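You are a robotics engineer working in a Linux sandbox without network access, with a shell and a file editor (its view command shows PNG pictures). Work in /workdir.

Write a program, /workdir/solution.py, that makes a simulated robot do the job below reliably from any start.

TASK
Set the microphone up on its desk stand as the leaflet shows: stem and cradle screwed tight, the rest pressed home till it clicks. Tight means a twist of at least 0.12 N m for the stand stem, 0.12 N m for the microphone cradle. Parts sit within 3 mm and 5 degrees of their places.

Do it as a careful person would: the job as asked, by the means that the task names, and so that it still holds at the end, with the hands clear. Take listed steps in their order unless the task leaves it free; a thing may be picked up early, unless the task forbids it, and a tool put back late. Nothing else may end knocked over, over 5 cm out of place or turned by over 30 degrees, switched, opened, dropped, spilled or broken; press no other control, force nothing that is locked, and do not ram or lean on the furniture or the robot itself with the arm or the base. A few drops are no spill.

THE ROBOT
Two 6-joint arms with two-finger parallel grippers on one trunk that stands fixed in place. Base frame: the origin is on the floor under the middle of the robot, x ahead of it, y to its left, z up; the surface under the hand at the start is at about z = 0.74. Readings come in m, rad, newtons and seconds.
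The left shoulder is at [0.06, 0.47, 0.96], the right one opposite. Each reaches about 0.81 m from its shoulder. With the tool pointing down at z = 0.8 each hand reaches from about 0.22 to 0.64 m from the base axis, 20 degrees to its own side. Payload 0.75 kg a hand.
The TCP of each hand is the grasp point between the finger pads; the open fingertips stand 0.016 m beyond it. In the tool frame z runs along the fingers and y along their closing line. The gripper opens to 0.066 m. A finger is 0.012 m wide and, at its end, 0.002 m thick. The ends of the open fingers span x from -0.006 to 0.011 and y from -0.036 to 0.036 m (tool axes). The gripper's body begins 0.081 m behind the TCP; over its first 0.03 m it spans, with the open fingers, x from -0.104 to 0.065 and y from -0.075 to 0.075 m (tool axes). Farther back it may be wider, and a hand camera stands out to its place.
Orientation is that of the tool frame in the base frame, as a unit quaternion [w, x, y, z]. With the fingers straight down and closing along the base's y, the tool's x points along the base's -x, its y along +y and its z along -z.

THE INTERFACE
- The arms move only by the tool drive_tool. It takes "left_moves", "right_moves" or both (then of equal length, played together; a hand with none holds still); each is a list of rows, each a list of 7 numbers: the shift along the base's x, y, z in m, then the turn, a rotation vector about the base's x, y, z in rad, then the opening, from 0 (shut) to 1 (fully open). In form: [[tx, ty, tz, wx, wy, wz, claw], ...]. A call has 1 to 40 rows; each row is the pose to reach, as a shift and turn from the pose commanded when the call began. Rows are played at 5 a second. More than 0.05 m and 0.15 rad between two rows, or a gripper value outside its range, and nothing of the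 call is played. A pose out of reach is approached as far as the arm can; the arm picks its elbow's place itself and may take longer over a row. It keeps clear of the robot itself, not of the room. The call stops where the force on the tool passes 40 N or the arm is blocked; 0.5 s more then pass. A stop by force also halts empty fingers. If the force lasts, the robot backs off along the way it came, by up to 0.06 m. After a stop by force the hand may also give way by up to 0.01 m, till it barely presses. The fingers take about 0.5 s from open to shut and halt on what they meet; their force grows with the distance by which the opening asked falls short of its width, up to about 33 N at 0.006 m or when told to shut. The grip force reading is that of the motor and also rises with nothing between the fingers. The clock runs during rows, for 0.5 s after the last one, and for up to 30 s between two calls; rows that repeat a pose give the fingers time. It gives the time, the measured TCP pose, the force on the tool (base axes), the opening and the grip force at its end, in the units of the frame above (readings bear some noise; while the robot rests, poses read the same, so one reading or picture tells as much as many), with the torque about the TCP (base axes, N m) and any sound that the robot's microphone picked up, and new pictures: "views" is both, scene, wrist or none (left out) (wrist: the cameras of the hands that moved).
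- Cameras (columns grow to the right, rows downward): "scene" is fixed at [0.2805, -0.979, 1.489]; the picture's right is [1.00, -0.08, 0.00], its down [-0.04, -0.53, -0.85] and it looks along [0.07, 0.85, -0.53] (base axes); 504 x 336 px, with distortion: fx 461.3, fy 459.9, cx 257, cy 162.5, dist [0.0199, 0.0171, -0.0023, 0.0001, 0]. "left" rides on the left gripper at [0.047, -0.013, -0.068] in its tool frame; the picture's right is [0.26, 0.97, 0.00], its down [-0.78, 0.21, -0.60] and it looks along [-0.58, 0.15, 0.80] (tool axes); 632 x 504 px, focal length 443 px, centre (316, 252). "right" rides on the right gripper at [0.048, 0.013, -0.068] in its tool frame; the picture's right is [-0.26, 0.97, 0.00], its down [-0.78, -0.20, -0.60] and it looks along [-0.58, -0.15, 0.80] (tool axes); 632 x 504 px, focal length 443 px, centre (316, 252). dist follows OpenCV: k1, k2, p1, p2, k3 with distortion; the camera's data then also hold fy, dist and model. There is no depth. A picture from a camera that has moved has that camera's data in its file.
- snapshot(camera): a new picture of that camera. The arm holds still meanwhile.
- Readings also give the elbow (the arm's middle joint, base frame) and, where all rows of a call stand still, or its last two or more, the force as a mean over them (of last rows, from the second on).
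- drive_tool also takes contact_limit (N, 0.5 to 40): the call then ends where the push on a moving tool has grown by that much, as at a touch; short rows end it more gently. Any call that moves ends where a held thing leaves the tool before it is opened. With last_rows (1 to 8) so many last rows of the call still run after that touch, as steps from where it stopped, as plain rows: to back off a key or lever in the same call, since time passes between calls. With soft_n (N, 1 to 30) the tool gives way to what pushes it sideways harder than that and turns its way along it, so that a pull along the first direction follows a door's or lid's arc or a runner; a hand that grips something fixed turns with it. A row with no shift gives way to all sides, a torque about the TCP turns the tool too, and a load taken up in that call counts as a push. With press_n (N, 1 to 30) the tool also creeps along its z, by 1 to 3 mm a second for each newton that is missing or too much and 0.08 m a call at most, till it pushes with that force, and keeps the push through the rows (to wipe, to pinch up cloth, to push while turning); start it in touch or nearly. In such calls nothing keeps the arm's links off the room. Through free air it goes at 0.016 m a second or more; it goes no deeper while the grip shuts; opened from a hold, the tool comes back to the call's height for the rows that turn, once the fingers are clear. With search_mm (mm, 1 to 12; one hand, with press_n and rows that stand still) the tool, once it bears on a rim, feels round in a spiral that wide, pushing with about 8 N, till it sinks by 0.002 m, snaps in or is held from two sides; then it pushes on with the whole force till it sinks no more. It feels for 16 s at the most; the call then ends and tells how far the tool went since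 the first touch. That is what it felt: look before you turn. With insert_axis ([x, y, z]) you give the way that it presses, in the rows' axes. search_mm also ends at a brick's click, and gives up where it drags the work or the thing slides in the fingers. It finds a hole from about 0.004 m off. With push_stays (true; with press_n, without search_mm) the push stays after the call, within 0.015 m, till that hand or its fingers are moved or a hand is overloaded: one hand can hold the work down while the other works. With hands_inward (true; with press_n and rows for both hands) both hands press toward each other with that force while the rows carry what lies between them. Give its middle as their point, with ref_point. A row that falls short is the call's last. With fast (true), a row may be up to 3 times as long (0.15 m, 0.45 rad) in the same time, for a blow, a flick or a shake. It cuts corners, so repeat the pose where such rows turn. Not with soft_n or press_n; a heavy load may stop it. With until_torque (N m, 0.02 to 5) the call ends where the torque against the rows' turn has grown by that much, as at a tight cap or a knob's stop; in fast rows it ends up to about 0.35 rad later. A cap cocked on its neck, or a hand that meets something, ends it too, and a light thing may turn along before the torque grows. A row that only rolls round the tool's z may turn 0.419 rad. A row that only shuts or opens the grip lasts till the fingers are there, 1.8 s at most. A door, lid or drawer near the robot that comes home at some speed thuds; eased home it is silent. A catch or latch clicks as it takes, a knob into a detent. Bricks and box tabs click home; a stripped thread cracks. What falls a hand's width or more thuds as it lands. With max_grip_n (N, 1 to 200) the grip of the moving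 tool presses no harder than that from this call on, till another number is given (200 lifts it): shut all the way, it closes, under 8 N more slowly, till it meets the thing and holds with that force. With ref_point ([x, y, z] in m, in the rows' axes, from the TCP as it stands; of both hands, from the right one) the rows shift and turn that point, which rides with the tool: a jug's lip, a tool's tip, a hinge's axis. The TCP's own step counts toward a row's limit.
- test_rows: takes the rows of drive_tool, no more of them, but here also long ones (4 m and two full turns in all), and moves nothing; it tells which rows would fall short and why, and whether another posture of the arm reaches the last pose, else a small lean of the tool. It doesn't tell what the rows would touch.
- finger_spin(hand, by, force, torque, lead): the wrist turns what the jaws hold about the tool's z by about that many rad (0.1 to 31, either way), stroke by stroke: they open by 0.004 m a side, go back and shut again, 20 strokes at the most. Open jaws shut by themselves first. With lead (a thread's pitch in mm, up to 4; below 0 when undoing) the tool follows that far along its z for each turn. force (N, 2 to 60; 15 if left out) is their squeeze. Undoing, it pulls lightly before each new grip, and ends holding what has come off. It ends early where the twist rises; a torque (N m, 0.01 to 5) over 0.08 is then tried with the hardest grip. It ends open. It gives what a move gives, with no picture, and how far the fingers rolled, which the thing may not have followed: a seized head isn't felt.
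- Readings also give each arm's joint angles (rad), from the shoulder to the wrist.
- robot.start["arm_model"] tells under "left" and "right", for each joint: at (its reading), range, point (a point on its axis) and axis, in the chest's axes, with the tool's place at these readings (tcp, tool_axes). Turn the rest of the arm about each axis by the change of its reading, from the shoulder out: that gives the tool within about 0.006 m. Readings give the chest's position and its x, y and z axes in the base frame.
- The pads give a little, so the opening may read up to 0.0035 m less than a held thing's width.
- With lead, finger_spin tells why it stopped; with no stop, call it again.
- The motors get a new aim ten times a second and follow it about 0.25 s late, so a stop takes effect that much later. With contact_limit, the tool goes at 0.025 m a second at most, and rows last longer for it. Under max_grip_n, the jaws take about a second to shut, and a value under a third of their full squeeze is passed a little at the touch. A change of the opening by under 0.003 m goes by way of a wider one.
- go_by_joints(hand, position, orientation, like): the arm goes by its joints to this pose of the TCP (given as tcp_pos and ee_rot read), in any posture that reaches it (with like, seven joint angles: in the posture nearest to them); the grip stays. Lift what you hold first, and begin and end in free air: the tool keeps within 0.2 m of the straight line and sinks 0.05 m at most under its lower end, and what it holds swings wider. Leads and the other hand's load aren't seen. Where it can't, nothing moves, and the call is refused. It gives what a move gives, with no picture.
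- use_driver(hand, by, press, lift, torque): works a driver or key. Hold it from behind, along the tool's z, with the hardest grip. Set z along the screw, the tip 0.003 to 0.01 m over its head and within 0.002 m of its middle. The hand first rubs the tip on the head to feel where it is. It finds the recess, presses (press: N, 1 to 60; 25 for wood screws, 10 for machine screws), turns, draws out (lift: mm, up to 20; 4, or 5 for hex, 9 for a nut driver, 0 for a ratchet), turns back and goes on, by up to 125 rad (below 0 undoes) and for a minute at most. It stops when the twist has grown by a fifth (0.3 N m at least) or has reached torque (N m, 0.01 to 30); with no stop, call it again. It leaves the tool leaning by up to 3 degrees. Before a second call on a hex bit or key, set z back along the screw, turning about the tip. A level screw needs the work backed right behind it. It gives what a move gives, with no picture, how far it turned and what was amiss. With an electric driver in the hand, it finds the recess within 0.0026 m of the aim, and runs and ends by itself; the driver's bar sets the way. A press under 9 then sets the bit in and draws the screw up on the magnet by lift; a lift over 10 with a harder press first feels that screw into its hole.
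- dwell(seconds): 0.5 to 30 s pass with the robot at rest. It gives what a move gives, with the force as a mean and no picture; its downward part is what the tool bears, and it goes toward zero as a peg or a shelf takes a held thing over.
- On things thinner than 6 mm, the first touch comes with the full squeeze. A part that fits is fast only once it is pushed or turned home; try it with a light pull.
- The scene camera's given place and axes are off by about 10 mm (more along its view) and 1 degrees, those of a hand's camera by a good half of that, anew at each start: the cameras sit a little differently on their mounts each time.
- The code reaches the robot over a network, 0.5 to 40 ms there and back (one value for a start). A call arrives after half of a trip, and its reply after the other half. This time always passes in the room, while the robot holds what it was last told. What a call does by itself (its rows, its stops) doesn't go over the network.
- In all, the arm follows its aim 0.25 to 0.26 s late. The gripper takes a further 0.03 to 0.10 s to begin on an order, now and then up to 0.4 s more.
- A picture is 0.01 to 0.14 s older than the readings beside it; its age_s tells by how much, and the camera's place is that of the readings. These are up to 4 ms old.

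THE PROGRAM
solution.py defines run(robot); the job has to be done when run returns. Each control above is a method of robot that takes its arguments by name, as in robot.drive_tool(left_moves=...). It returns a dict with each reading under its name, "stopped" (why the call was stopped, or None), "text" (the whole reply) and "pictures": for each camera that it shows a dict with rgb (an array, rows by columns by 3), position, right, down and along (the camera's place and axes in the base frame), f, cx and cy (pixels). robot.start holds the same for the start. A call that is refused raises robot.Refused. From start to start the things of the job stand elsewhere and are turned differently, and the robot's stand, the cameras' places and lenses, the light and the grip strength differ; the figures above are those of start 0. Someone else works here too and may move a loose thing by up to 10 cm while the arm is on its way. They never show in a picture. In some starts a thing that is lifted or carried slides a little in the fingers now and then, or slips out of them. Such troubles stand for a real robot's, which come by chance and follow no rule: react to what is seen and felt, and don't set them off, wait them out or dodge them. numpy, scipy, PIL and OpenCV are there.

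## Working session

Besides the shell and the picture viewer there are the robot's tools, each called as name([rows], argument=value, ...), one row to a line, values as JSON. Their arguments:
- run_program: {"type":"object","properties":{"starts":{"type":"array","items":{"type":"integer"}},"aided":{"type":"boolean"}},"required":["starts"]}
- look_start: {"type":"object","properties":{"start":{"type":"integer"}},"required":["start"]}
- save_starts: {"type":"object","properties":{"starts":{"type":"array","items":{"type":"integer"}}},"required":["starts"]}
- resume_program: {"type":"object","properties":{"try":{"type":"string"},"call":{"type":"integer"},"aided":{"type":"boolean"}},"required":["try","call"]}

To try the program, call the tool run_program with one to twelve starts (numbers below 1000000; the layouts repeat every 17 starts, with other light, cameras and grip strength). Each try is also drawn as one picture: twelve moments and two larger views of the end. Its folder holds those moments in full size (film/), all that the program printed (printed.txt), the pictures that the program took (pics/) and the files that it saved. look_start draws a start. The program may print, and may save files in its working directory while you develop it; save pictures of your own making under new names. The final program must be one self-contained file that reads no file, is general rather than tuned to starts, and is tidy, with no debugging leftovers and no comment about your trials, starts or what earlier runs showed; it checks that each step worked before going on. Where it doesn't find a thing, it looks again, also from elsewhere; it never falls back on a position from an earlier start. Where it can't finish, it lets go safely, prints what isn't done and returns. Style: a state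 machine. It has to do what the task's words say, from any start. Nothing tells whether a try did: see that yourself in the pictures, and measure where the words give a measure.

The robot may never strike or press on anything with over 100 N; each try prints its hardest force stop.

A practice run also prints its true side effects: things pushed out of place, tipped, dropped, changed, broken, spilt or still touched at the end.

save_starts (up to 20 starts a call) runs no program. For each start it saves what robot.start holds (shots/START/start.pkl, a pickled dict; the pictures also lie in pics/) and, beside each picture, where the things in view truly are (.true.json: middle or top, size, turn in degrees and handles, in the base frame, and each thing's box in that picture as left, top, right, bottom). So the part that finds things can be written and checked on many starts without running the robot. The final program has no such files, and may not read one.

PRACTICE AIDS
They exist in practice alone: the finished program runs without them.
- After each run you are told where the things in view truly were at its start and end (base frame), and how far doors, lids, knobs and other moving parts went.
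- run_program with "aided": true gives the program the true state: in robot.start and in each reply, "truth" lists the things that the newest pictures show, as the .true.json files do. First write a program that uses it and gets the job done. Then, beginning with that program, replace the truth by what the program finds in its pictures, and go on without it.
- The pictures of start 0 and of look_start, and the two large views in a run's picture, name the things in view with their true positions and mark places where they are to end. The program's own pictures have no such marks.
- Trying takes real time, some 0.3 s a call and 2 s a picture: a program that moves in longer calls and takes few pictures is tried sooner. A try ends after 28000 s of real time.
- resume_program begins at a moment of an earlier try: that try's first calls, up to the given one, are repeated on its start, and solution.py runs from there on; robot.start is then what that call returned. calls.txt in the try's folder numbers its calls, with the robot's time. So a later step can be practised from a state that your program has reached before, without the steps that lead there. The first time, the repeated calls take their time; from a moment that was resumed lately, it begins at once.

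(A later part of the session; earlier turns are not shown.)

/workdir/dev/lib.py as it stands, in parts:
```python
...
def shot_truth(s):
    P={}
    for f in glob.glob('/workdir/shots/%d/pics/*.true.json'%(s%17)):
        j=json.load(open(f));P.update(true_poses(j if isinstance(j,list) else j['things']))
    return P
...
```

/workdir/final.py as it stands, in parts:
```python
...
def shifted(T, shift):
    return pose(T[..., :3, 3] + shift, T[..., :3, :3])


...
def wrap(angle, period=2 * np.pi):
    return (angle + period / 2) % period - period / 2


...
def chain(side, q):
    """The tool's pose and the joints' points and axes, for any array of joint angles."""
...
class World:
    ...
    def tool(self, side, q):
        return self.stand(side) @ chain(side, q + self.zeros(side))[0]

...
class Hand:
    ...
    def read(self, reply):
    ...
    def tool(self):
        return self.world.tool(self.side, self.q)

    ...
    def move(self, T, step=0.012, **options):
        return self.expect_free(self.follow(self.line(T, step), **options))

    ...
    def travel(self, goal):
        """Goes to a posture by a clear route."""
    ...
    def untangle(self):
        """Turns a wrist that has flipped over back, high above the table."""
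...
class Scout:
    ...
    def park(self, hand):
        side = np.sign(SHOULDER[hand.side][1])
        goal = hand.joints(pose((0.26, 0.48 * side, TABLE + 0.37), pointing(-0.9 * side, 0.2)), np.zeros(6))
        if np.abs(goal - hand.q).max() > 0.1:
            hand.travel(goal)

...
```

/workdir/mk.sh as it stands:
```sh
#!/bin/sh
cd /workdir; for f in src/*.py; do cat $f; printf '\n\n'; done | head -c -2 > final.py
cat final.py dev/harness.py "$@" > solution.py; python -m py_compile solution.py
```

run_program(starts=[8,4,13])

```text
start 8: the program ran to its end; ended at 971 s after 521 calls; force stops 0; side effects: none; picture: runs/050_start8/film.png
truly, at the start (base frame, m): stand stem middle [0.443, -0.104, 0.78], turned 54.0 degrees; microphone cradle middle [0.339, 0.019, 0.763], turned 153.0 degrees; microphone body middle [0.423, 0.128, 0.799], turned -54.0 degrees; mesh grille middle [0.543, 0.016, 0.766], turned 132.0 degrees; pop shield middle [0.574, 0.101, 0.869], turned -39.0 degrees; new valve middle [0.45, 0.32, 0.791], turned -90.0 degrees; stand base middle [0.44, 0.022, 0.758], turned -90.0 degrees; thumb nut middle [0.456, 0.427, 0.892], turned -90.0 degrees; valve holder middle [0.45, 0.32, 0.751], turned -90.0 degrees; shield holder middle [0.574, 0.101, 0.752], turned -39.0 degrees; preamp gain knob middle [0.413, 0.431, 0.764], turned to -140.0 degrees (shut -140.0, open 140.0); milky valve middle [0.456, 0.469, 0.828], turned -90.0 degrees; valve guard middle [0.456, 0.495, 0.859], turned -90.0 degrees; cassette album middle [0.435, -0.335, 0.774], turned -22.0 degrees
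truly, at the end (base frame, m): stand stem middle [0.437, 0.03, 0.801], turned 67.0 degrees; mesh grille middle [0.437, 0.03, 0.962], turned 91.0 degrees; pop shield middle [0.394, -0.151, 0.746], turned 178.0 degrees; thumb nut middle [0.456, 0.427, 0.892], turned -90.0 degrees; thumb nut middle [0.456, 0.563, 0.892], turned -90.0 degrees; valve guard middle [0.456, 0.495, 0.859], turned -90.0 degrees; milky valve middle [0.456, 0.469, 0.828], turned -90.0 degrees; brown mailer left back ear middle [0.358, -0.47, 0.741], turned to 0.0 degrees (shut 90.0, open 0.0); brown mailer left inner wall middle [0.265, -0.373, 0.741], turned to 0.0 degrees (shut 90.0, open 0.0); brown mailer back wall middle [0.359, -0.58, 0.741], turned to -0.0 degrees (shut 90.0, open 0.0); cassette album middle [0.435, -0.335, 0.774], turned -22.0 degrees; valve preamp middle [0.48, 0.495, 0.817], turned -90.0 degrees; brown mailer left lid wing middle [0.451, -0.475, 0.741], turned to 0.0 degrees (shut 90.0, open 0.0); brown mailer lid middle [0.451, -0.58, 0.741], turned to -0.0 degrees (shut 90.0, open 0.0)
truly, parts that move: preamp gain knob turns from -140 (shut) to 140 (open) degrees: -140 at the start, -140 to -140 on the way, -140 at the end; brown mailer left lid wing turns from 90 (shut) to 0 (open) degrees: 0 at the start, 0 to 0 on the way, 0 at the end; brown mailer left back ear turns from 90 (shut) to 0 (open) degrees: 0 at the start, 0 to 0 on the way, 0 at the end; brown mailer lid turns from 90 (shut) to 0 (open) degrees: -0 at the start, -0 to -0 on the way, -0 at the end; brown mailer back wall turns from 90 (shut) to 0 (open) degrees: -0 at the start, -0 to -0 on the way, -0 at the end; brown mailer left outer wall turns from 90 (shut) to 0 (open) degrees: -0 at the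 start, -0 to -0 on the way, -0 at the end; brown mailer left wall top turns from 90 (shut) to 0 (open) degrees: 0 at the start, 0 to 0 on the way, 0 at the end; brown mailer left inner wall turns from 90 (shut) to 0 (open) degrees: 0 at the start, 0 to 0 on the way, 0 at the end
Trouble: the stem is not where it was
Trouble: the cradle is not where it was
Trouble: the body is not where it was
Trouble: the grille is not where it was
Trouble: the shield is not where it was
Trouble: giving up on purpose
Not done: the shield is not put on.
521 calls, cpu 132, 525 MB ['done', 'done', 'done', 'done', 'not put on']

start 4: the program ran to its end; ended at 970 s after 514 calls; force stops 0; side effects: none; picture: runs/050_start4/film.png
truly, at the start (base frame, m): stand stem middle [0.406, -0.258, 0.78], turned -138.0 degrees; microphone cradle middle [0.308, -0.127, 0.763], turned 148.0 degrees; microphone body middle [0.538, -0.263, 0.799], turned -134.0 degrees; mesh grille middle [0.396, -0.02, 0.766], turned 164.0 degrees; pop shield middle [0.504, 0.045, 0.869], turned -33.0 degrees; new valve middle [0.45, 0.17, 0.791], turned -90.0 degrees; thumb nut middle [0.456, 0.277, 0.892], turned -90.0 degrees; stand base middle [0.44, -0.128, 0.758], turned -90.0 degrees; shield holder middle [0.504, 0.045, 0.752], turned -33.0 degrees; valve holder middle [0.45, 0.17, 0.751], turned -90.0 degrees; preamp gain knob middle [0.413, 0.281, 0.764], turned to -140.0 degrees (shut -140.0, open 140.0); milky valve middle [0.456, 0.319, 0.828], turned -90.0 degrees; valve guard middle [0.456, 0.345, 0.859], turned -90.0 degrees
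truly, at the end (base frame, m): stand stem middle [0.44, -0.119, 0.801], turned -122.0 degrees; microphone cradle middle [0.44, -0.119, 0.854], turned 138.0 degrees; microphone body middle [0.44, -0.119, 0.91], turned -90.0 degrees; mesh grille middle [0.44, -0.119, 0.962], turned -166.0 degrees; pop shield middle [0.401, -0.299, 0.746], turned 0.0 degrees; cassette album middle [0.435, -0.485, 0.774], turned -22.0 degrees; valve preamp middle [0.48, 0.345, 0.817], turned -90.0 degrees; brown mailer left lid wing middle [0.451, -0.625, 0.741], turned to 0.0 degrees (shut 90.0, open 0.0)
truly, parts that move: preamp gain knob turns from -140 (shut) to 140 (open) degrees: -140 at the start, -140 to -140 on the way, -140 at the end; brown mailer left inner wall turns from 90 (shut) to 0 (open) degrees: 0 at the start, 0 to 0 on the way, 0 at the end; brown mailer left lid wing turns from 90 (shut) to 0 (open) degrees: 0 at the start, 0 to 0 on the way, 0 at the end; brown mailer left wall top turns from 90 (shut) to 0 (open) degrees: 0 at the start, 0 to 0 on the way, 0 at the end; brown mailer left outer wall turns from 90 (shut) to 0 (open) degrees: -0 at the start, -0 to -0 on the way, -0 at the end; brown mailer left back ear turns from 90 (shut) to 0 (open) degrees: 0 at the start, 0 to 0 on the way, 0 at the end; brown mailer tuck flap turns from 90 (shut) to 0 (open) degrees: -0 at the start, -0 to -0 on the way, -0 at the end
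Trouble: the stem is not where it was
Trouble: the cradle is not where it was
Trouble: the body is not where it was
Trouble: the grille is not where it was
Trouble: the shield is not where it was
Trouble: giving up on purpose
Not done: the shield is not put on.
514 calls, cpu 132, 564 MB ['done', 'done', 'done', 'done', 'not put on']

start 13: the program ran to its end; ended at 1020 s after 536 calls; force stops 0; side effects: none; picture: runs/050_start13/film.png
truly, at the start (base frame, m): stand stem middle [0.441, -0.124, 0.78], turned -164.0 degrees; microphone cradle middle [0.367, -0.112, 0.763], turned 107.0 degrees; microphone body middle [0.596, -0.134, 0.799], turned -121.0 degrees; mesh grille middle [0.341, 0.177, 0.766], turned 114.0 degrees; pop shield middle [0.501, 0.163, 0.869], turned -22.0 degrees; cassette album middle [0.435, -0.335, 0.774], turned -22.0 degrees; stand base middle [0.44, 0.022, 0.758], turned -90.0 degrees; brown mailer left inner wall middle [0.265, -0.373, 0.741], turned to 0.0 degrees (shut 90.0, open 0.0); brown mailer left wall top middle [0.265, -0.413, 0.741], turned to 0.0 degrees (shut 90.0, open 0.0); new valve middle [0.45, 0.32, 0.791], turned -90.0 degrees; shield holder middle [0.501, 0.163, 0.752], turned -22.0 degrees; brown mailer left outer wall middle [0.265, -0.454, 0.741], turned to -0.0 degrees (shut 90.0, open 0.0); brown mailer left back ear middle [0.358, -0.47, 0.741], turned to 0.0 degrees (shut 90.0, open 0.0); valve holder middle [0.45, 0.32, 0.751], turned -90.0 degrees
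truly, at the end (base frame, m): stand stem middle [0.436, 0.034, 0.801], turned -150.0 degrees; microphone cradle middle [0.436, 0.034, 0.854], turned 141.0 degrees; microphone body middle [0.436, 0.034, 0.91], turned -160.0 degrees; mesh grille middle [0.436, 0.034, 0.962], turned 39.0 degrees; pop shield middle [0.391, -0.144, 0.746], turned 179.0 degrees; brown mailer left outer wall middle [0.265, -0.454, 0.741], turned to -0.0 degrees (shut 90.0, open 0.0); brown mailer left wall top middle [0.265, -0.413, 0.741], turned to 0.0 degrees (shut 90.0, open 0.0); brown mailer left back ear middle [0.358, -0.47, 0.741], turned to 0.0 degrees (shut 90.0, open 0.0); brown mailer left front ear middle [0.172, -0.47, 0.741], turned to -0.0 degrees (shut 90.0, open 0.0); brown mailer left inner wall middle [0.265, -0.373, 0.741], turned to 0.0 degrees (shut 90.0, open 0.0); brown mailer middle [0.265, -0.58, 0.741], turned -90.0 degrees; brown mailer back wall middle [0.359, -0.58, 0.741], turned to -0.0 degrees (shut 90.0, open 0.0); brown mailer front wall middle [0.171, -0.58, 0.741], turned to -0.0 degrees (shut 90.0, open 0.0); cassette album middle [0.435, -0.335, 0.774], turned -22.0 degrees; new valve middle [0.45, 0.32, 0.791], turned -90.0 degrees; brown mailer left lid wing middle [0.451, -0.475, 0.741], turned to 0.0 degrees (shut 90.0, open 0.0)
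truly, parts that move: brown mailer left inner wall turns from 90 (shut) to 0 (open) degrees: 0 at the start, 0 to 0 on the way, 0 at the end; brown mailer left wall top turns from 90 (shut) to 0 (open) degrees: 0 at the start, 0 to 0 on the way, 0 at the end; brown mailer left outer wall turns from 90 (shut) to 0 (open) degrees: -0 at the start, -0 to -0 on the way, -0 at the end; brown mailer left back ear turns from 90 (shut) to 0 (open) degrees: 0 at the start, 0 to 0 on the way, 0 at the end; preamp gain knob turns from -140 (shut) to 140 (open) degrees: -140 at the start, -140 to -140 on the way, -140 at the end; brown mailer left lid wing turns from 90 (shut) to 0 (open) degrees: 0 at the start, 0 to 0 on the way, 0 at the end; brown mailer lid turns from 90 (shut) to 0 (open) degrees: -0 at the start, -0 to -0 on the way, -0 at the end; brown mailer tuck flap turns from 90 (shut) to 0 (open) degrees: -0 at the start, -0 to -0 on the way, -0 at the end
Trouble: the stem is not where it was
Trouble: the cradle is not where it was
Trouble: the body is not where it was
Trouble: the grille is not where it was
Trouble: the shield is not where it was
Trouble: giving up on purpose
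Not done: the shield is not put on.
536 calls, cpu 142, 534 MB ['done', 'done', 'done', 'done', 'not put on']
```

```bash
cd /workdir && export OMP_NUM_THREADS=1 OPENBLAS_NUM_THREADS=1; python - <<'E'
import re,glob
exec(open('/workdir/dev/lib.py').read())
for f in sorted(glob.glob('/workdir/runs/04[02-9]*/log.txt')):
    s=int(f.split('start')[1].split('/')[0]);P=shot_truth(s);B=open(f).read().split('\n== ')
    for i,b in enumerate(B):
        h=b.split('\n')[0].split()
        if len(h)>3 and h[2]=='find' and i>2 and 'BELIEF' not in B[i-3]+B[i-2] and B[i-2].split()[2] in('pick',) and 'not where' in B[i-2]:
            ms=re.findall(r'shows (\w+) (\d+) ([\d.]+) \[([^\]]*)\] ([\d.]+)',b)
            if ms:
                m=max(ms,key=lambda m:float(m[2]));p=np.array(m[3].split(),float);print(f.split('/')[-2],m[0],P[m[0]][:2,3].round(3),'->',p[:2],'lean',m[4],'d %.0f'%(1e3*np.linalg.norm(p[:2]-P[m[0]][:2,3])),'base',P['base'][:2,3].round(2))
E
cat > dev/z8.py <<'E'
def MAIN(job,spy):
    for h in job.hands.values():
        h.move(shifted(h.tool,.03*Z));T=chain(h.side,h.q)[0];q=h.q.copy();flip=np.r_[q[:3],wrap(q[3]+np.pi),-q[4],wrap(q[5]+np.pi)]
        print(h.side,'q',q.round(2),'flip',flip.round(2))
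        h.untangle();print('after',h.q.round(2))
    h=job.hands['right'];job.scout.park(job.hands['left'])
    goal=np.array([.5,-.1,1.5,1.7,.6,0.]);h.travel(goal);print('at',h.q.round(2),h.tool[:3,3])
    h.untangle();print('after',h.q.round(2),h.tool[:3,3])
    goal=np.array([.5,-.1,1.5,0,.6,0.]);h.travel(goal);print('at',h.q.round(2),h.tool[:3,3])
E
./mk.sh dev/z8.py
```

```text
042_start23 grille [ 0.328 -0.178] -> [ 0.233 -0.201] lean 0.0 d 98 base [ 0.44 -0.02]
042_start24 cradle [0.523 0.114] -> [0.502 0.175] lean 0.0 d 65 base [ 0.44 -0.02]
042_start27 shield [0.425 0.097] -> [ 0.376 -0.177] lean 91.0 d 278 base [ 0.44 -0.07]
043_start28 cradle [ 0.588 -0.213] -> [ 0.532 -0.255] lean 0.0 d 70 base [ 0.44 -0.07]
047_start60 cradle [ 0.335 -0.163] -> [ 0.364 -0.257] lean 0.0 d 98 base [ 0.49 -0.12]
049_start0 grille [0.54  0.062] -> [ 0.53  -0.019] lean 0.0 d 82 base [0.44 0.03]
049_start8 grille [0.543 0.016] -> [ 0.542 -0.043] lean 0.0 d 59 base [0.44 0.03]
```

run_program(starts=[0])

```text
start 0: the program ran to its end; ended at 22 s after 11 calls; force stops 0; side effects: none; picture: runs/051_start0/film.png
truly, at the start (base frame, m): stand stem middle [0.481, 0.239, 0.78], turned -10.0 degrees; microphone cradle middle [0.312, -0.148, 0.763], turned 145.0 degrees; microphone body middle [0.344, -0.064, 0.799], turned 163.0 degrees; mesh grille middle [0.54, 0.062, 0.766], turned -33.0 degrees; pop shield middle [0.413, 0.164, 0.869], turned -58.0 degrees; shield holder middle [0.413, 0.164, 0.752], turned -58.0 degrees; new valve middle [0.45, 0.32, 0.791], turned -90.0 degrees; thumb nut middle [0.456, 0.427, 0.892], turned -90.0 degrees; stand base middle [0.44, 0.022, 0.758], turned -90.0 degrees; cassette album middle [0.435,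 -0.335, 0.774], turned -22.0 degrees; valve holder middle [0.45, 0.32, 0.751], turned -90.0 degrees; brown mailer left inner wall middle [0.265, -0.373, 0.741], turned to 0.0 degrees (shut 90.0, open 0.0); valve guard middle [0.456, 0.495, 0.859], turned -90.0 degrees; milky valve middle [0.456, 0.469, 0.828], turned -90.0 degrees; preamp gain knob middle [0.413, 0.431, 0.764], turned to -140.0 degrees (shut -140.0, open 140.0); brown mailer left wall top middle [0.265, -0.413, 0.741], turned to 0.0 degrees (shut 90.0, open 0.0)
truly, at the end (base frame, m): stand stem middle [0.481, 0.239, 0.78], turned -10.0 degrees; microphone cradle middle [0.312, -0.148, 0.763], turned 145.0 degrees; microphone body middle [0.344, -0.064, 0.799], turned 163.0 degrees; mesh grille middle [0.54, 0.062, 0.766], turned -33.0 degrees; pop shield middle [0.413, 0.164, 0.869], turned -58.0 degrees; thumb nut middle [0.456, 0.427, 0.892], turned -90.0 degrees; thumb nut middle [0.456, 0.563, 0.892], turned -90.0 degrees; valve guard middle [0.456, 0.495, 0.859], turned -90.0 degrees; milky valve middle [0.456, 0.469, 0.828], turned -90.0 degrees; preamp gain knob middle [0.413, 0.431, 0.764], turned to -140.0 degrees (shut -140.0, open 140.0); new valve middle [0.45, 0.32, 0.791], turned -90.0 degrees; valve preamp middle [0.48, 0.495, 0.817], turned -90.0 degrees; valve holder middle [0.45, 0.32, 0.751], turned -90.0 degrees
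truly, parts that move: brown mailer left inner wall turns from 90 (shut) to 0 (open) degrees: 0 at the start, 0 to 0 on the way, 0 at the end; preamp gain knob turns from -140 (shut) to 140 (open) degrees: -140 at the start, -140 to -140 on the way, -140 at the end; brown mailer left wall top turns from 90 (shut) to 0 (open) degrees: 0 at the start, 0 to 0 on the way, 0 at the end
right q [ 0.9   0.29  1.09 -0.    1.77  0.9 ] flip [ 0.9   0.29  1.09  3.14 -1.77 -2.24]
after [0.9  0.38 0.78 0.   2.01 0.9 ]
left q [-0.88  0.19  1.19  0.    1.78 -0.88] flip [-0.88  0.19  1.19 -3.14 -1.78  2.26]
after [-0.88  0.23  1.    0.    1.93 -0.88]
at [ 0.49 -0.1   1.51  1.69  0.62  0.  ] [ 0.4301 -0.1394  1.3529]
after [ 0.5  -0.1   1.51  1.69  0.62  0.01] [ 0.4319 -0.1385  1.3496]
at [ 0.51 -0.1   1.51 -0.05  0.57  0.05] [ 0.5076 -0.2261  1.23  ]
11 calls, cpu 0, 98 MB ['not put on', 'not put on', 'not put on', 'not put on', 'not put on']
```

```bash
cd /workdir; ls; ls bak; awk 'length>120 {print FILENAME": "FNR": "length}' src/*.py; wc -l src/*.py; cat mk.sh; cat dev/harness.py
```

```text
__pycache__
bak
dev
final.py
lay.py
m1.png
m2.png
mk.sh
mont.py
o1.txt
o2.txt
pics
runs
shots
solution.py
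src
start0
final_037.py
src_a
src_b
src_c
src_d
src_e
src_f
src_g
src_h
src_i
src_j
src_k
src_l
src_m
src_n
src/50_world.py: 186: 121
src/60_room.py: 162: 125
src/72_scout.py: 75: 121
src/72_scout.py: 90: 126
src/72_scout.py: 149: 122
src/72_scout.py: 177: 138
src/74_plan.py: 303: 132
    17 src/00_head.py
   133 src/10_geom.py
    78 src/20_arm.py
   142 src/30_shapes.py
   191 src/40_picture.py
   392 src/50_world.py
   201 src/60_room.py
   251 src/70_hand.py
   218 src/72_scout.py
   307 src/74_plan.py
   387 src/80_job.py
  2317 total
#!/bin/sh
cd /workdir; for f in src/*.py; do cat $f; printf '\n\n'; done | head -c -2 > final.py
cat final.py dev/harness.py "$@" > solution.py; python -m py_compile solution.py


import pickle, time, os, traceback
np.set_printoptions(precision=4, suppress=True, linewidth=170)
VERBOSE=0;LOGF=open('log.txt','w')
NAMES={'stand stem':'stem','microphone body':'body','mesh grille':'grille','microphone cradle':'cradle','stand base':'base','shield holder':'holder','pop shield':'shield'}
def say(*a): print(*a,file=LOGF,flush=True)
class Spy:
    def __init__(s,robot): s.r=robot;s.start=robot.start;s.Refused=robot.Refused;s.n=0;s.log=[];s.truth={};s.clock=0
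    def __getattr__(s,name):
        f=getattr(s.r,name)
        def call(**k):
            r=f(**k);s.n+=1;s.clock=r.get('clock',s.clock)
            for t in r.get('truth') or []: s.truth[NAMES.get(t['name'],t['name'])]=t
            s.log.append((name,k,{a:b for a,b in r.items() if a!='pictures'}))
            if r.get('stopped') or r.get('heard'): say('  !',s.n,r.get('stopped'),r.get('heard'))
            return r
        return call
def overlay(w,v,names):
    im=(255*(v.rgb[...,::-1]/255.)**.7).astype(np.uint8).copy()
    for n in names:
        T=w.before_camera(v,n)
        for u in v.project(apply(T,w.edges(v,n,T)[0])):
            if (abs(u)<2000).all(): cv2.circle(im,tuple((u+.5).astype(int).tolist()),1,(0,255,0),-1)
    return np.ascontiguousarray(im[::-1,::-1])
def instrument(job,spy):
    w=job.world;os.makedirs('ov',exist_ok=True)
    def state(n):
        f=getattr(job,n)
        def g(*a):
            say('==',spy.n,'t%.0f'%spy.clock,n,job.name,job.hand and job.hand.side,*a)
            try: return f(*a)
            except Trouble as t: say('  TROUBLE',t);raise
            except Exception: print(traceback.format_exc()[-700:]);raise
        setattr(job,n,g)
    for n in 'survey find draw_base_near pick hand_over carry enter start_thread screw press check recover finish put_down give_up'.split():
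        if hasattr(job,n): state(n)
    sh=w.shows
    def shows(v,n):
        r=sh(v,n);r and r>.2 and say('  shows',n,len(v),round(r,2),w.where(n)[:3,3].round(3),np.degrees(lean_of(w.where(n))).round());return r
    w.shows=shows
    insp=job.scout.inspect
    def insp2(n):
        insp(n);T=job.off_seat();say('  CHECK',n,(T[:3,3]*1e3).round(1),'lean %.1f'%np.degrees(lean_of(T)))
    job.scout.inspect=insp2
    fit=job.scout.fit
    def fit2(view,*names):
        old={n:w.where(n) for n in names};k=w.views.index(view)
        try: fit(view,*names)
        finally:
            out=[]
            for n in names:
                seen=view.sightings.get(w.things[n][0]);d=untwist(inverse(old[n])@w.where(n))
                out.append('%s %s'%(n,seen and 'q%.2f/%d d%s%s'%(seen.quality,seen.count,(d[:3]*1e3).round(1),np.degrees(d[3:]).round(1)+0)))
                t=spy.truth.get(n)
            if job.name in names and 'base' in names:
                T=job.off_seat();out.append('off%s l%.1f'%((T[:3,3]*1e3).round(1),np.degrees(lean_of(T))))
                t=spy.truth.get(job.name)
                if t: out.append('T%s %s'%(t['centre'],t.get('tilt')))
            say('  v%d c%d'%(k,spy.n),view.side[0],*out)
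            cv2.imwrite('ov/%03d.jpg'%k,overlay(w,view,names))
    job.scout.fit=fit2
    for h in job.hands.values():
        def wrap_(h,n,show):
            f=getattr(h,n)
            def g(*a,**k):
                r=f(*a,**k);s=show(h,a,k)
                if s: say('    ',n,s)
                return r
            setattr(h,n,g)
        wrap_(h,'move',lambda h,a,k:VERBOSE and 'err %s dq %s lead %s'%(((h.tool[:3,3]-a[0][:3,3])*1e3).round(1),((h.q-h.joints(a[0]))*1e3).round(1),((h.lead-h.slack(h.q)[0])*1e3).round(1)))
        wrap_(h,'grip',lambda h,a,k:a[0]==0 and 'w%.4f'%h.width)
        wrap_(h,'roll',lambda h,a,k:a[0]>0 and '%.2f q6 %.2f tw %.3f Fz %.1f'%(a[0],h.q[5],h.twist,h.force[2]))
        wrap_(h,'follow',lambda h,a,k:len(a)>1 and job.name in w.things and a[1] not in(.5,6,8,10) and 'F%g Fz %.1f off%s'%(a[1],h.force[2],(job.off_seat()[:3,3]*1e3).round(1)))
def run(robot):
    spy=Spy(robot);t=time.process_time();job=Job(spy);instrument(job,spy);w=job.world
    try: MAIN(job,spy)
    except Exception: print(traceback.format_exc()[-900:])
    import resource;print(spy.n,'calls, cpu %.0f, %d MB'%(time.process_time()-t,resource.getrusage(0).ru_maxrss/1024),[s for s in job.stage.values()])
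    for v in w.views: v.maps={}
    V=[dict(side=v.side,q=v.q,width=v.width,on_tool=v.on_tool,rgb=np.asarray(v.rgb).astype(np.uint8,copy=False),focal=v.focal) for v in w.views]
    pickle.dump(dict(views=V,log=spy.log,x=w.x[:36],things={n:w.where(n) for n in w.things},clutter=job.room.clutter,mounts=w.mounts),open('state.pkl','wb'))
def MAIN(job,spy): job.run()
```

```bash
cd /workdir; cp -r src bak/src_o; cat src/00_head.py src/10_geom.py src/20_arm.py src/70_hand.py
```

```text
"""Sets the microphone up on its desk stand: stem, cradle, body, grille and pop shield, in that order.

The hand cameras find the parts by their outlines. The same pictures correct the arms' readings, and
every grasp and every joint is preceded by a close look. A state machine (class Job) runs the steps,
checks each one and goes back a step when a check fails.
"""
import copy
import functools
from dataclasses import dataclass

import cv2
import numpy as np
from scipy import ndimage

TABLE = 0.74
MM = 0.001
X, Y, Z = np.eye(3)
# ---------------------------------------------------------------- geometry

def rot(vector):
    return cv2.Rodrigues(np.array(vector, float))[0]


def unrot(matrix):
    return cv2.Rodrigues(np.ascontiguousarray(matrix))[0].ravel()


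def from_quaternion(q):
    w, v = q[0], np.array(q[1:], float)
    size = np.linalg.norm(v)
    return rot(v / max(size, 1e-12) * 2 * np.arctan2(size, w))


def spin(axis, angle):
    """Rotations about one coordinate axis, for any array of angles."""
    angle = np.asarray(angle, float)
    i, j = (axis + 1) % 3, (axis + 2) % 3
    R = np.zeros(angle.shape + (3, 3))
    R[..., axis, axis] = 1
    R[..., i, i] = R[..., j, j] = np.cos(angle)
    R[..., j, i] = np.sin(angle)
    R[..., i, j] = -R[..., j, i]
    return R


def pose(p=(0, 0, 0), R=np.eye(3)):
    p = np.asarray(p, float)
    T = np.zeros(np.broadcast_shapes(p.shape[:-1], R.shape[:-2]) + (4, 4))
    T[..., :3, :3], T[..., :3, 3], T[..., 3, 3] = R, p, 1
    return T


def inverse(T):
    back = np.swapaxes(T[..., :3, :3], -1, -2)
    return pose(-(back @ T[..., :3, 3:])[..., 0], back)


def shifted(T, shift):
    return pose(T[..., :3, 3] + shift, T[..., :3, :3])


def twist(x):
    return pose(x[:3], rot(x[3:]))


def untwist(T):
    return np.r_[T[:3, 3], unrot(T[:3, :3])]


def adjoint(T):
    A = np.zeros((6, 6))
    A[:3, :3] = A[3:, 3:] = T[:3, :3]
    A[:3, 3:] = np.cross(T[:3, 3], T[:3, :3].T).T
    return A


def apply(T, points):
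    return points @ np.swapaxes(T[..., :3, :3], -1, -2) + T[..., None, :3, 3]


def unit(v):
    return v / (np.linalg.norm(v, axis=-1, keepdims=True) + 1e-12)


def wrap(angle, period=2 * np.pi):
    return (angle + period / 2) % period - period / 2


def yaw_of(T):
    return np.arctan2(T[1, 0], T[0, 0])


def lean_of(T):
    return np.arccos(np.clip(T[..., 2, 2], -1, 1))


def pointing(heading, tilt, roll=0.0):
    """The tool's axes when it points down, leans by tilt toward heading and is rolled about its z."""
    return spin(2, heading) @ spin(1, -np.asarray(tilt)) @ np.diag([-1.0, 1.0, -1.0]) @ spin(2, roll)


def grid(*axes):
    return np.stack(np.meshgrid(*axes, indexing="ij"), -1).reshape(-1, len(axes))


class Solids:
    """A set of boxes and cylinders (round about their own z)."""

    def __init__(self, frames=(), halves=(), rounds=()):
        self.frames = np.array(frames, float).reshape(-1, 4, 4)
        self.halves = np.array(halves, float).reshape(-1, 3)
        self.rounds = np.array(rounds, bool)
        self.back = inverse(self.frames)

    @staticmethod
    def join(sets):
        return Solids(*map(np.concatenate, zip(*((s.frames, s.halves, s.rounds) for s in sets))))

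    def __add__(self, other):
        return Solids.join([self, other])

    def placed(self, T):
        return Solids(T @ self.frames, self.halves, self.rounds)

    def spans(self):
        """The lowest and the highest z of each solid."""
        half = (np.abs(self.frames[:, 2, :3]) * self.halves).sum(1)
        return self.frames[:, 2, 3] - half, self.frames[:, 2, 3] + half

    def distance(self, points):
        if not len(self.frames):
            return np.ones(len(points))
        p = np.abs(apply(self.back.astype(np.float32), points.astype(np.float32)))
        p[self.rounds, :, 0] = np.hypot(p[self.rounds, :, 0], p[self.rounds, :, 1])
        p[self.rounds, :, 1] = 0
        p -= self.halves[:, None].astype(np.float32)
        return (np.linalg.norm(np.maximum(p, 0), axis=2) + np.minimum(p.max(2), 0)).min(0)

    def hides(self, eye, points):
        """Whether the line of sight to each point passes through a solid."""
        start = apply(self.back, eye[None])
        ray = apply(self.back, points) - start + 1e-12
        half = self.halves[:, None] - 0.35 * MM
        ends = (-half - start) / ray, (half - start) / ray
        enter, leave = np.minimum(*ends).max(2), np.maximum(*ends).min(2)
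        a, b = (ray[..., :2] ** 2).sum(2), (ray[..., :2] * start[..., :2]).sum(2)
        root = np.sqrt(np.maximum(b * b - a * ((start[..., :2] ** 2).sum(2) - half[..., 0] ** 2), 0))
        enter = np.where(self.rounds[:, None], np.maximum(enter, (-b - root) / a), enter)
        leave = np.where(self.rounds[:, None], np.minimum(leave, (-b + root) / a), leave)
        return ((enter < leave) & (enter < 1) & (leave > 0)).any(0)
# ---------------------------------------------------------------- the arm and its gripper

SHOULDER = {"left": np.array([0.06, 0.47, 0.96]), "right": np.array([0.06, -0.47, 0.96])}
JOINT_SIGN = {"left": np.array([-1, 1, 1, -1, 1, -1]), "right": np.ones(6)}
JOINT_AXIS = (2, 1, 1, 2, 1, 2)
LINKS = np.array([[0, 0, 0], [0.05955, 0, 0.3], [0, 0, 0.2], [0, 0, 0.1], [0, 0, 0.1047], [0, 0, 0.095]])
JOINT_LOW = np.array([-2.9, -1.7, 0.36, -2.0, -1.7, -2.93])
JOINT_HIGH = np.array([2.9, 1.21, 2.9, 2.0, 2.1, 2.93])
FULL_OPENING = 0.066
PAD = np.array([2.5, 0, 6]) * MM


def chain(side, q):
    """The tool's pose and the joints' points and axes, for any array of joint angles."""
    R, p = np.eye(3), np.broadcast_to(SHOULDER[side], q.shape[:-1] + (3,))
    points, axes = [], []
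    for j, axis in enumerate(JOINT_AXIS):
        R = R @ spin(axis, q[..., j])
        points.append(p)
        axes.append(R[..., axis])
        p = p + R @ LINKS[j]
    return pose(p, R), np.stack(points, -2), np.stack(axes, -2)


def jacobian(side, q):
    T, points, axes = chain(side, q)
    return np.hstack([np.cross(axes, T[:3, 3] - points), axes]).T


def solve_joints(side, T, near=np.zeros(6)):
    """Joint angles for tool poses (nan out of reach), with the wrist flipped as it is nearer to near."""
    wrist = T[..., :3, 3] - LINKS[4:, 2].sum() * T[..., :3, 2] - SHOULDER[side]
    upper, fore = np.linalg.norm(LINKS[1]), LINKS[2:4, 2].sum()
    kink = np.arctan2(LINKS[1, 0], LINKS[1, 2])
    cosine = ((wrist ** 2).sum(-1) - upper ** 2 - fore ** 2) / (2 * upper * fore)
    bend = np.where(np.abs(cosine) <= 1, np.arccos(np.clip(cosine, -1, 1)), np.nan)
    q1 = np.arctan2(wrist[..., 1], wrist[..., 0])
    q2 = (np.arctan2(np.hypot(wrist[..., 0], wrist[..., 1]), wrist[..., 2]) - kink
          - np.arctan2(fore * np.sin(bend), upper + fore * np.cos(bend)))
    q3 = bend + kink
    M = np.swapaxes(spin(2, q1) @ spin(1, q2 + q3), -1, -2) @ T[..., :3, :3]
    q4, q5, q6 = np.arctan2(M[..., 1, 2], M[..., 0, 2]), lean_of(M), np.arctan2(M[..., 2, 1], -M[..., 2, 0])
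    one = np.stack([q1, q2, q3, q4, q5, q6], -1)
    other = np.stack([q1, q2, q3, wrap(q4 + np.pi), -q5, wrap(q6 + np.pi)], -1)
    first = np.abs(one - near)[..., 3:5].sum(-1) <= np.abs(other - near)[..., 3:5].sum(-1)
    return np.where(first[..., None], one, other)


def within_range(q):
    return ((q > JOINT_LOW) & (q < JOINT_HIGH)).all(-1)


def pad_height(hold):
    """How high on a thing the pads are, for a tool pose in its axes."""
    return apply(hold, PAD[None])[0, 2]


def finger_corners(width, sign, root=-0.04):
    """One finger as a wedge in the tool's axes: four corners at its tip, four at z = root."""
    tip = np.array([[-1.1, -0.3, 15], [8.8, -0.3, 15], [8.8, 1.5, 15], [-1.1, 1.5, 15]]) * MM
    wide = np.array([[-20.7, 5.1, -40], [19.8, 5.1, -40], [19.8, 25.3, -40], [-20.7, 25.3, -40]]) * MM
    corners = np.vstack([tip, tip + (wide - tip) * (0.015 - root) / 0.055])
    return (corners + Y * width / 2) * [1, sign, 1]


def fingers_hide(width, eye, points):
    """Whether a finger lies between the eye and each point (tool axes)."""
    hidden = np.zeros(len(points), bool)
    for sign in (-1, 1):
        corners = finger_corners(width, sign, -0.062)
        a, b, c = corners[[[0, 4, 0, 1, 2, 3], [1, 5, 1, 2, 3, 0], [2, 6, 4, 5, 6, 7]]]
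        normal = unit(np.cross(b - a, c - a))
        normal *= np.sign(((a - corners.mean(0)) * normal).sum(1))[:, None]
        slope = (points - eye) @ normal.T + 1e-12
        t = (((a - eye) * normal).sum(1) + 0.6 * MM) / slope
        enter, leave = np.where(slope < 0, t, -9).max(1), np.where(slope > 0, t, 9).min(1)
        hidden |= (enter < leave) & (enter < 1) & (leave > 0)
    return hidden
# ---------------------------------------------------------------- moving one hand

STIFFNESS = np.array([43, 265, 227, 10.4, 37, 10.4])
PLAY = np.array([2.3, 3.5, 6, 2, 2, 2]) * 0.001
NOTICED = np.array([0.7, 1.5, 1.5, 2, 2, 2]) * 0.001
SAG = np.array([0, 0.039, 0.023, 0.03, 0.03, 0])
GAP = 0.018


class Trouble(Exception):
    """A step could not be carried out."""
    weight, missing = 1, None


class Missing(Trouble):
    """A thing is not where it was believed to be."""

    def __init__(self, name):
        super().__init__(f"the {name} is not where it was")
        self.missing = name


class NotFound(Trouble):
    """A thing is nowhere to be seen."""
    weight = 4


class Hand:
    """One arm. Its aim is kept ahead of the wanted posture by the sag and the friction of each joint."""

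    def __init__(self, robot, side, world, room):
        self.robot, self.side, self.world, self.room = robot, side, world, room
        room.hands[side] = self
        self.clicked = False
        self.read(robot.start)
        self.claw, self.opened_to = min(1.0, self.width / FULL_OPENING), self.width
        self.lead, self.unsure = self.slack(self.q)[0], np.ones(6, bool)

    def read(self, reply):
        side = self.side
        q = np.delete(reply[f"{side}_joint angles"], 2) * JOINT_SIGN[side]
        T = chain(side, q)[0]
        error = np.r_[reply[f"{side}_tcp_pos"] - T[:3, 3],
                      unrot(from_quaternion(reply[f"{side}_ee_rot"]) @ T[:3, :3].T)]
        weight = np.array([3, 3, 3, 1, 1, 1])
        J = jacobian(side, q) * weight[:, None]
        self.q = q + np.linalg.solve(J.T @ J + np.eye(6), J.T @ (weight * error))
        self.listen(reply)
        self.width = reply[f"{side}_gripper_width"]
        self.force = np.array(reply[f"{side}_wrist_force"])
        self.twist = -np.array(reply[f"{side}_wrist_torque"]) @ T[:3, 2]

    def listen(self, reply):
        self.clicked |= any(sound in str(reply.get("heard")) for sound in ("snap", "click"))

    @property
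    def tool(self):
        return self.world.tool(self.side, self.q)

    @property
    def load(self):
        held = [name for name in self.world.things if self.world.held_by(name) == self.side]
        return (held[0], self.world.where(held[0])) if held else None

    @property
    def has_dropped(self):
        return self.load and self.width < 0.002

    def joints(self, T, near=None):
        return self.world.joints(self.side, T, self.q if near is None else near)

    def eased(self, T):
        """A tool pose, leant outward as far as is needed to bring it within easy reach."""
        axis = unit(np.cross(T[:3, 3] - SHOULDER[self.side], Z))
        poses = [pose(T[:3, 3], rot(lean * axis) @ T[:3, :3]) for lean in np.arange(0, 0.6, 0.03)]
        return poses[np.argmax(self.joints(np.array(poses))[:, 2] > 0.55)]

    def slack(self, q):
        """The lead that each joint needs against gravity, and against its friction."""
        T, points, axes = chain(self.side, q)
        sag = SAG * np.cross(axes, (T[:3, 3] + points[4]) / 2 - points)[:, 2]
        return sag, PLAY + np.abs(sag) * [0, 0.5, 0, 0, 0, 0]

    def drive(self, aims, **options):
        """Plays joint aims as rows from the present aim."""
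        present = self.q + self.lead
        start, first = chain(self.side, np.array([present, aims[0]]))[0]
        jump = np.linalg.norm(untwist(inverse(start) @ first).reshape(2, 3), axis=1) / [0.045, 0.14]
        T = chain(self.side, np.array([*np.linspace(present, aims[0], 2 + int(jump.max()))[1:-1], *aims]))[0]
        rows = [[*(U[:3, 3] - start[:3, 3]), *unrot(U[:3, :3] @ start[:3, :3].T), self.claw] for U in T]
        reply = self.robot.drive_tool(**{f"{self.side}_moves": np.array(rows).tolist()}, **options)
        self.read(reply)
        self.lead = aims[-1] - self.q
        if reply["stopped"]:
            self.lead, self.unsure[:] = self.slack(self.q)[0] * ("now the measured one" not in reply["text"]), True
        return reply

    def follow(self, Q, push=0.0, hold=0, **options):
        """Moves through postures. push is a downward force to be added at each of them."""
        start, last, way, aims = self.q, self.q, np.zeros(6), []
        for q in Q:
            sag, play = self.slack(q)
            moved = np.abs(q - last) > NOTICED
            way, last = np.where(moved, np.sign(q - last), way), np.where(moved, q, last)
            bend = -push * jacobian(self.side, q)[2] / STIFFNESS
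            aims.append(q + sag + bend + play * np.clip(way + 2 * bend / play, -1, 1))
        reply = self.drive(aims + aims[-1:] * hold, **options)
        if not (push or reply["stopped"]):
            moved = (self.q - start) * way > 0.003
            self.lead += moved * np.where(self.unsure, 1, 0.4) * (sag + play * way - self.lead)
            self.lead = np.clip(self.lead, sag - play - 0.008, sag + play + 0.008)
            self.unsure &= ~moved
        return reply

    def line(self, T, step=0.012):
        """The postures on a straight line to a tool pose."""
        start, Q = self.tool, [self.q]
        shift, turn = T[:3, 3] - start[:3, 3], unrot(T[:3, :3] @ start[:3, :3].T)
        count = 1 + int(max(np.linalg.norm(shift) / step, np.linalg.norm(turn) / 0.1))
        for part in np.arange(1, count + 1) / count:
            Q.append(self.joints(pose(start[:3, 3] + part * shift, rot(part * turn) @ start[:3, :3]), Q[-1]))
        if not np.isfinite(Q).all() or count > 34:
            raise Trouble(f"the {self.side} hand cannot go straight there")
        return Q[1:]

    def move(self, T, step=0.012, **options):
        return self.expect_free(self.follow(self.line(T, step), **options))

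    def settle(self, T, point=(0, 0, 0), within=MM, step=0.012):
        """Goes straight to a pose and corrects until a point of the tool is within reach of its place."""
        for attempt in range(8):
            error = apply(self.tool, np.array([point]))[0] - apply(T, np.array([point]))[0]
            turned = np.linalg.norm(unrot(self.tool[:3, :3] @ T[:3, :3].T))
            if np.linalg.norm(error * [1, 1, 0.35]) < within * (1 + attempt / 10) and turned < 0.025:
                return
            self.move(T, step, hold=1)

    def expect_free(self, reply):
        if reply["stopped"]:
            raise Trouble(f"the {self.side} hand was stopped: {reply['stopped']}")
        if self.has_dropped:
            raise Trouble(f"the {self.load[0]} has slipped out")
        return reply

    def travel(self, goal):
        """Goes to a posture by a clear route."""
        if not within_range(goal):
            raise Trouble(f"the {self.side} hand does not reach there")
        for _ in range(3):
            load = self.load
            route = self.room.route(self.side, self.q, goal, self.width, load)
            if route is None:
                raise Trouble(f"no clear route for the {self.side} hand")
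            Q = []
            for a, b in zip(route, route[1:]):
                T = chain(self.side, np.linspace(a, b, 21))[0]
                pace = max(np.linalg.norm(np.diff(T[:, :3, 3], axis=0), axis=1).max() / (0.025 if load else 0.036),
                           max(np.linalg.norm(unrot(u[:3, :3] @ v[:3, :3].T)) for u, v in zip(T, T[1:])) / 0.115,
                           np.abs(b - a).max() / 20 / 0.13)
                speed = np.minimum(1, np.arange(1, int(20 * pace) + 5) / 3)
                speed = np.minimum(speed, speed[::-1])
                Q += list(a + (np.cumsum(speed) / speed.sum())[:, None] * (b - a))
            for part in np.array_split(Q, 1 + len(Q) // 26):
                self.expect_free(self.follow(part))
            if np.abs(self.q - goal).max() < 0.15:
                return
            if np.abs(self.q - goal)[3] > 1.5:
                self.untangle()
        raise Trouble(f"the {self.side} arm does not take the posture asked")

    def untangle(self):
        """Turns a wrist that has flipped over back, high above the table."""
        self.move(shifted(self.tool, Z * np.clip(TABLE + 0.4 - self.tool[2, 3], 0, 0.2)))
        T = chain(self.side, self.q)[0]
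        like = np.insert(solve_joints(self.side, T) * JOINT_SIGN[self.side], 2, 0)
        turn = unrot(T[:3, :3])
        angle = np.linalg.norm(turn)
        self.read(self.robot.go_by_joints(hand=self.side, position=T[:3, 3].tolist(), like=like.tolist(),
                                          orientation=[np.cos(angle / 2), *(np.sin(angle / 2) * unit(turn))]))
        self.lead, self.unsure[:] = self.slack(self.q)[0], True

    def roll(self, angle, step, hold=0, **options):
        """Turns the last joint alone; any push stays as it is."""
        angles = np.linspace(0, angle, 2 + int(abs(angle) / step))[1:]
        aims = list(self.q + self.lead + np.outer(angles, np.eye(6)[5]))
        return self.drive(aims + aims[-1:] * hold, **options)

    def push(self, force):
        return self.follow([self.q], force, hold=2)

    def lower(self, T, most):
        """Lowers the load step by step to a pose, or till it clicks. Where it stays, the push grows up to a force.

        Returns the postures from which it did not sink.
        """
        held, force, stays = self.load[1], 0.2, []
        for _ in range(30):
            q, height = self.q, (self.tool @ held - T)[2, 3]
            if height < 0 or force > most or self.clicked:
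                break
            self.expect_free(self.follow([self.joints(shifted(T, (height - 0.004) * Z) @ inverse(held))], force, 2))
            if (self.tool @ held - T)[2, 3] > height - MM:
                force, stays = force + 2, stays + [q]
            else:
                force = max(0.2, force - 2)
        return stays

    def back_off(self, distance):
        self.move(self.eased(self.tool @ pose(-distance * Z)))

    def withdraw(self, shift):
        """Goes straight as far along a shift as the way gets no tighter."""
        T = shifted(self.tool, np.linspace(0, 1, 11)[:, None] * shift)
        Q = self.joints(T)
        free = self.room.clearance(self.side, Q, self.width, self.load, extra=self.room.other_arm(self.side))
        reached = np.argmin(np.r_[free >= min(free[0] - 0.003, 0.008), False]) - 1
        if reached > 0 and within_range(Q[reached]):
            self.follow(self.line(T[reached]))

    def grip(self, width):
        """Opens or shuts the fingers to a width; 0 grips with full force."""
        self.claw, self.opened_to = min(1.0, width / FULL_OPENING), width or self.opened_to
        self.drive([self.q + self.lead] * 2)

    def lower_load(self):
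        """Lowers what is held straight down till it touches something."""
        if load := self.load:
            height = SHAPES[load[0]].solids.placed(self.tool @ load[1]).spans()[0].min() - TABLE
            self.follow(self.line(self.eased(shifted(self.tool, -height * Z))), contact_limit=5)
            self.world.put(load[0], self.tool @ load[1], FALLEN)

    def clear_out(self):
        """Loosens the fingers and draws them back from whatever they are at."""
        self.grip(max(self.opened_to, self.width + GAP * (self.claw == 0)))
        self.withdraw(-0.09 * self.tool[:3, 2])

    def view(self):
        reply = self.robot.snapshot(camera=self.side)
        self.listen(reply)
        return self.world.add(View(self.side, reply["pictures"][self.side], self.q, self.width))

    def sees(self, tools, points):
        """Which points of the room the camera would see from each tool pose, past the fingers and the load."""
        mount, model = self.world.mount(self.side), self.world.views[0]
        on_tool = apply(inverse(tools), points).reshape(-1, 3)
        near = apply(inverse(mount), on_tool)
        seen = (np.abs(model.project(near) - model.centre) < model.size / 2 - 15).all(1) & (near[:, 2] > 0.04)
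        seen &= ~fingers_hide(self.width - 0.004, mount[:3, 3], on_tool)
        if self.load:
            seen &= ~SHAPES[self.load[0]].solids.placed(self.load[1]).hides(mount[:3, 3], on_tool)
        return seen.reshape(len(tools), -1)
```

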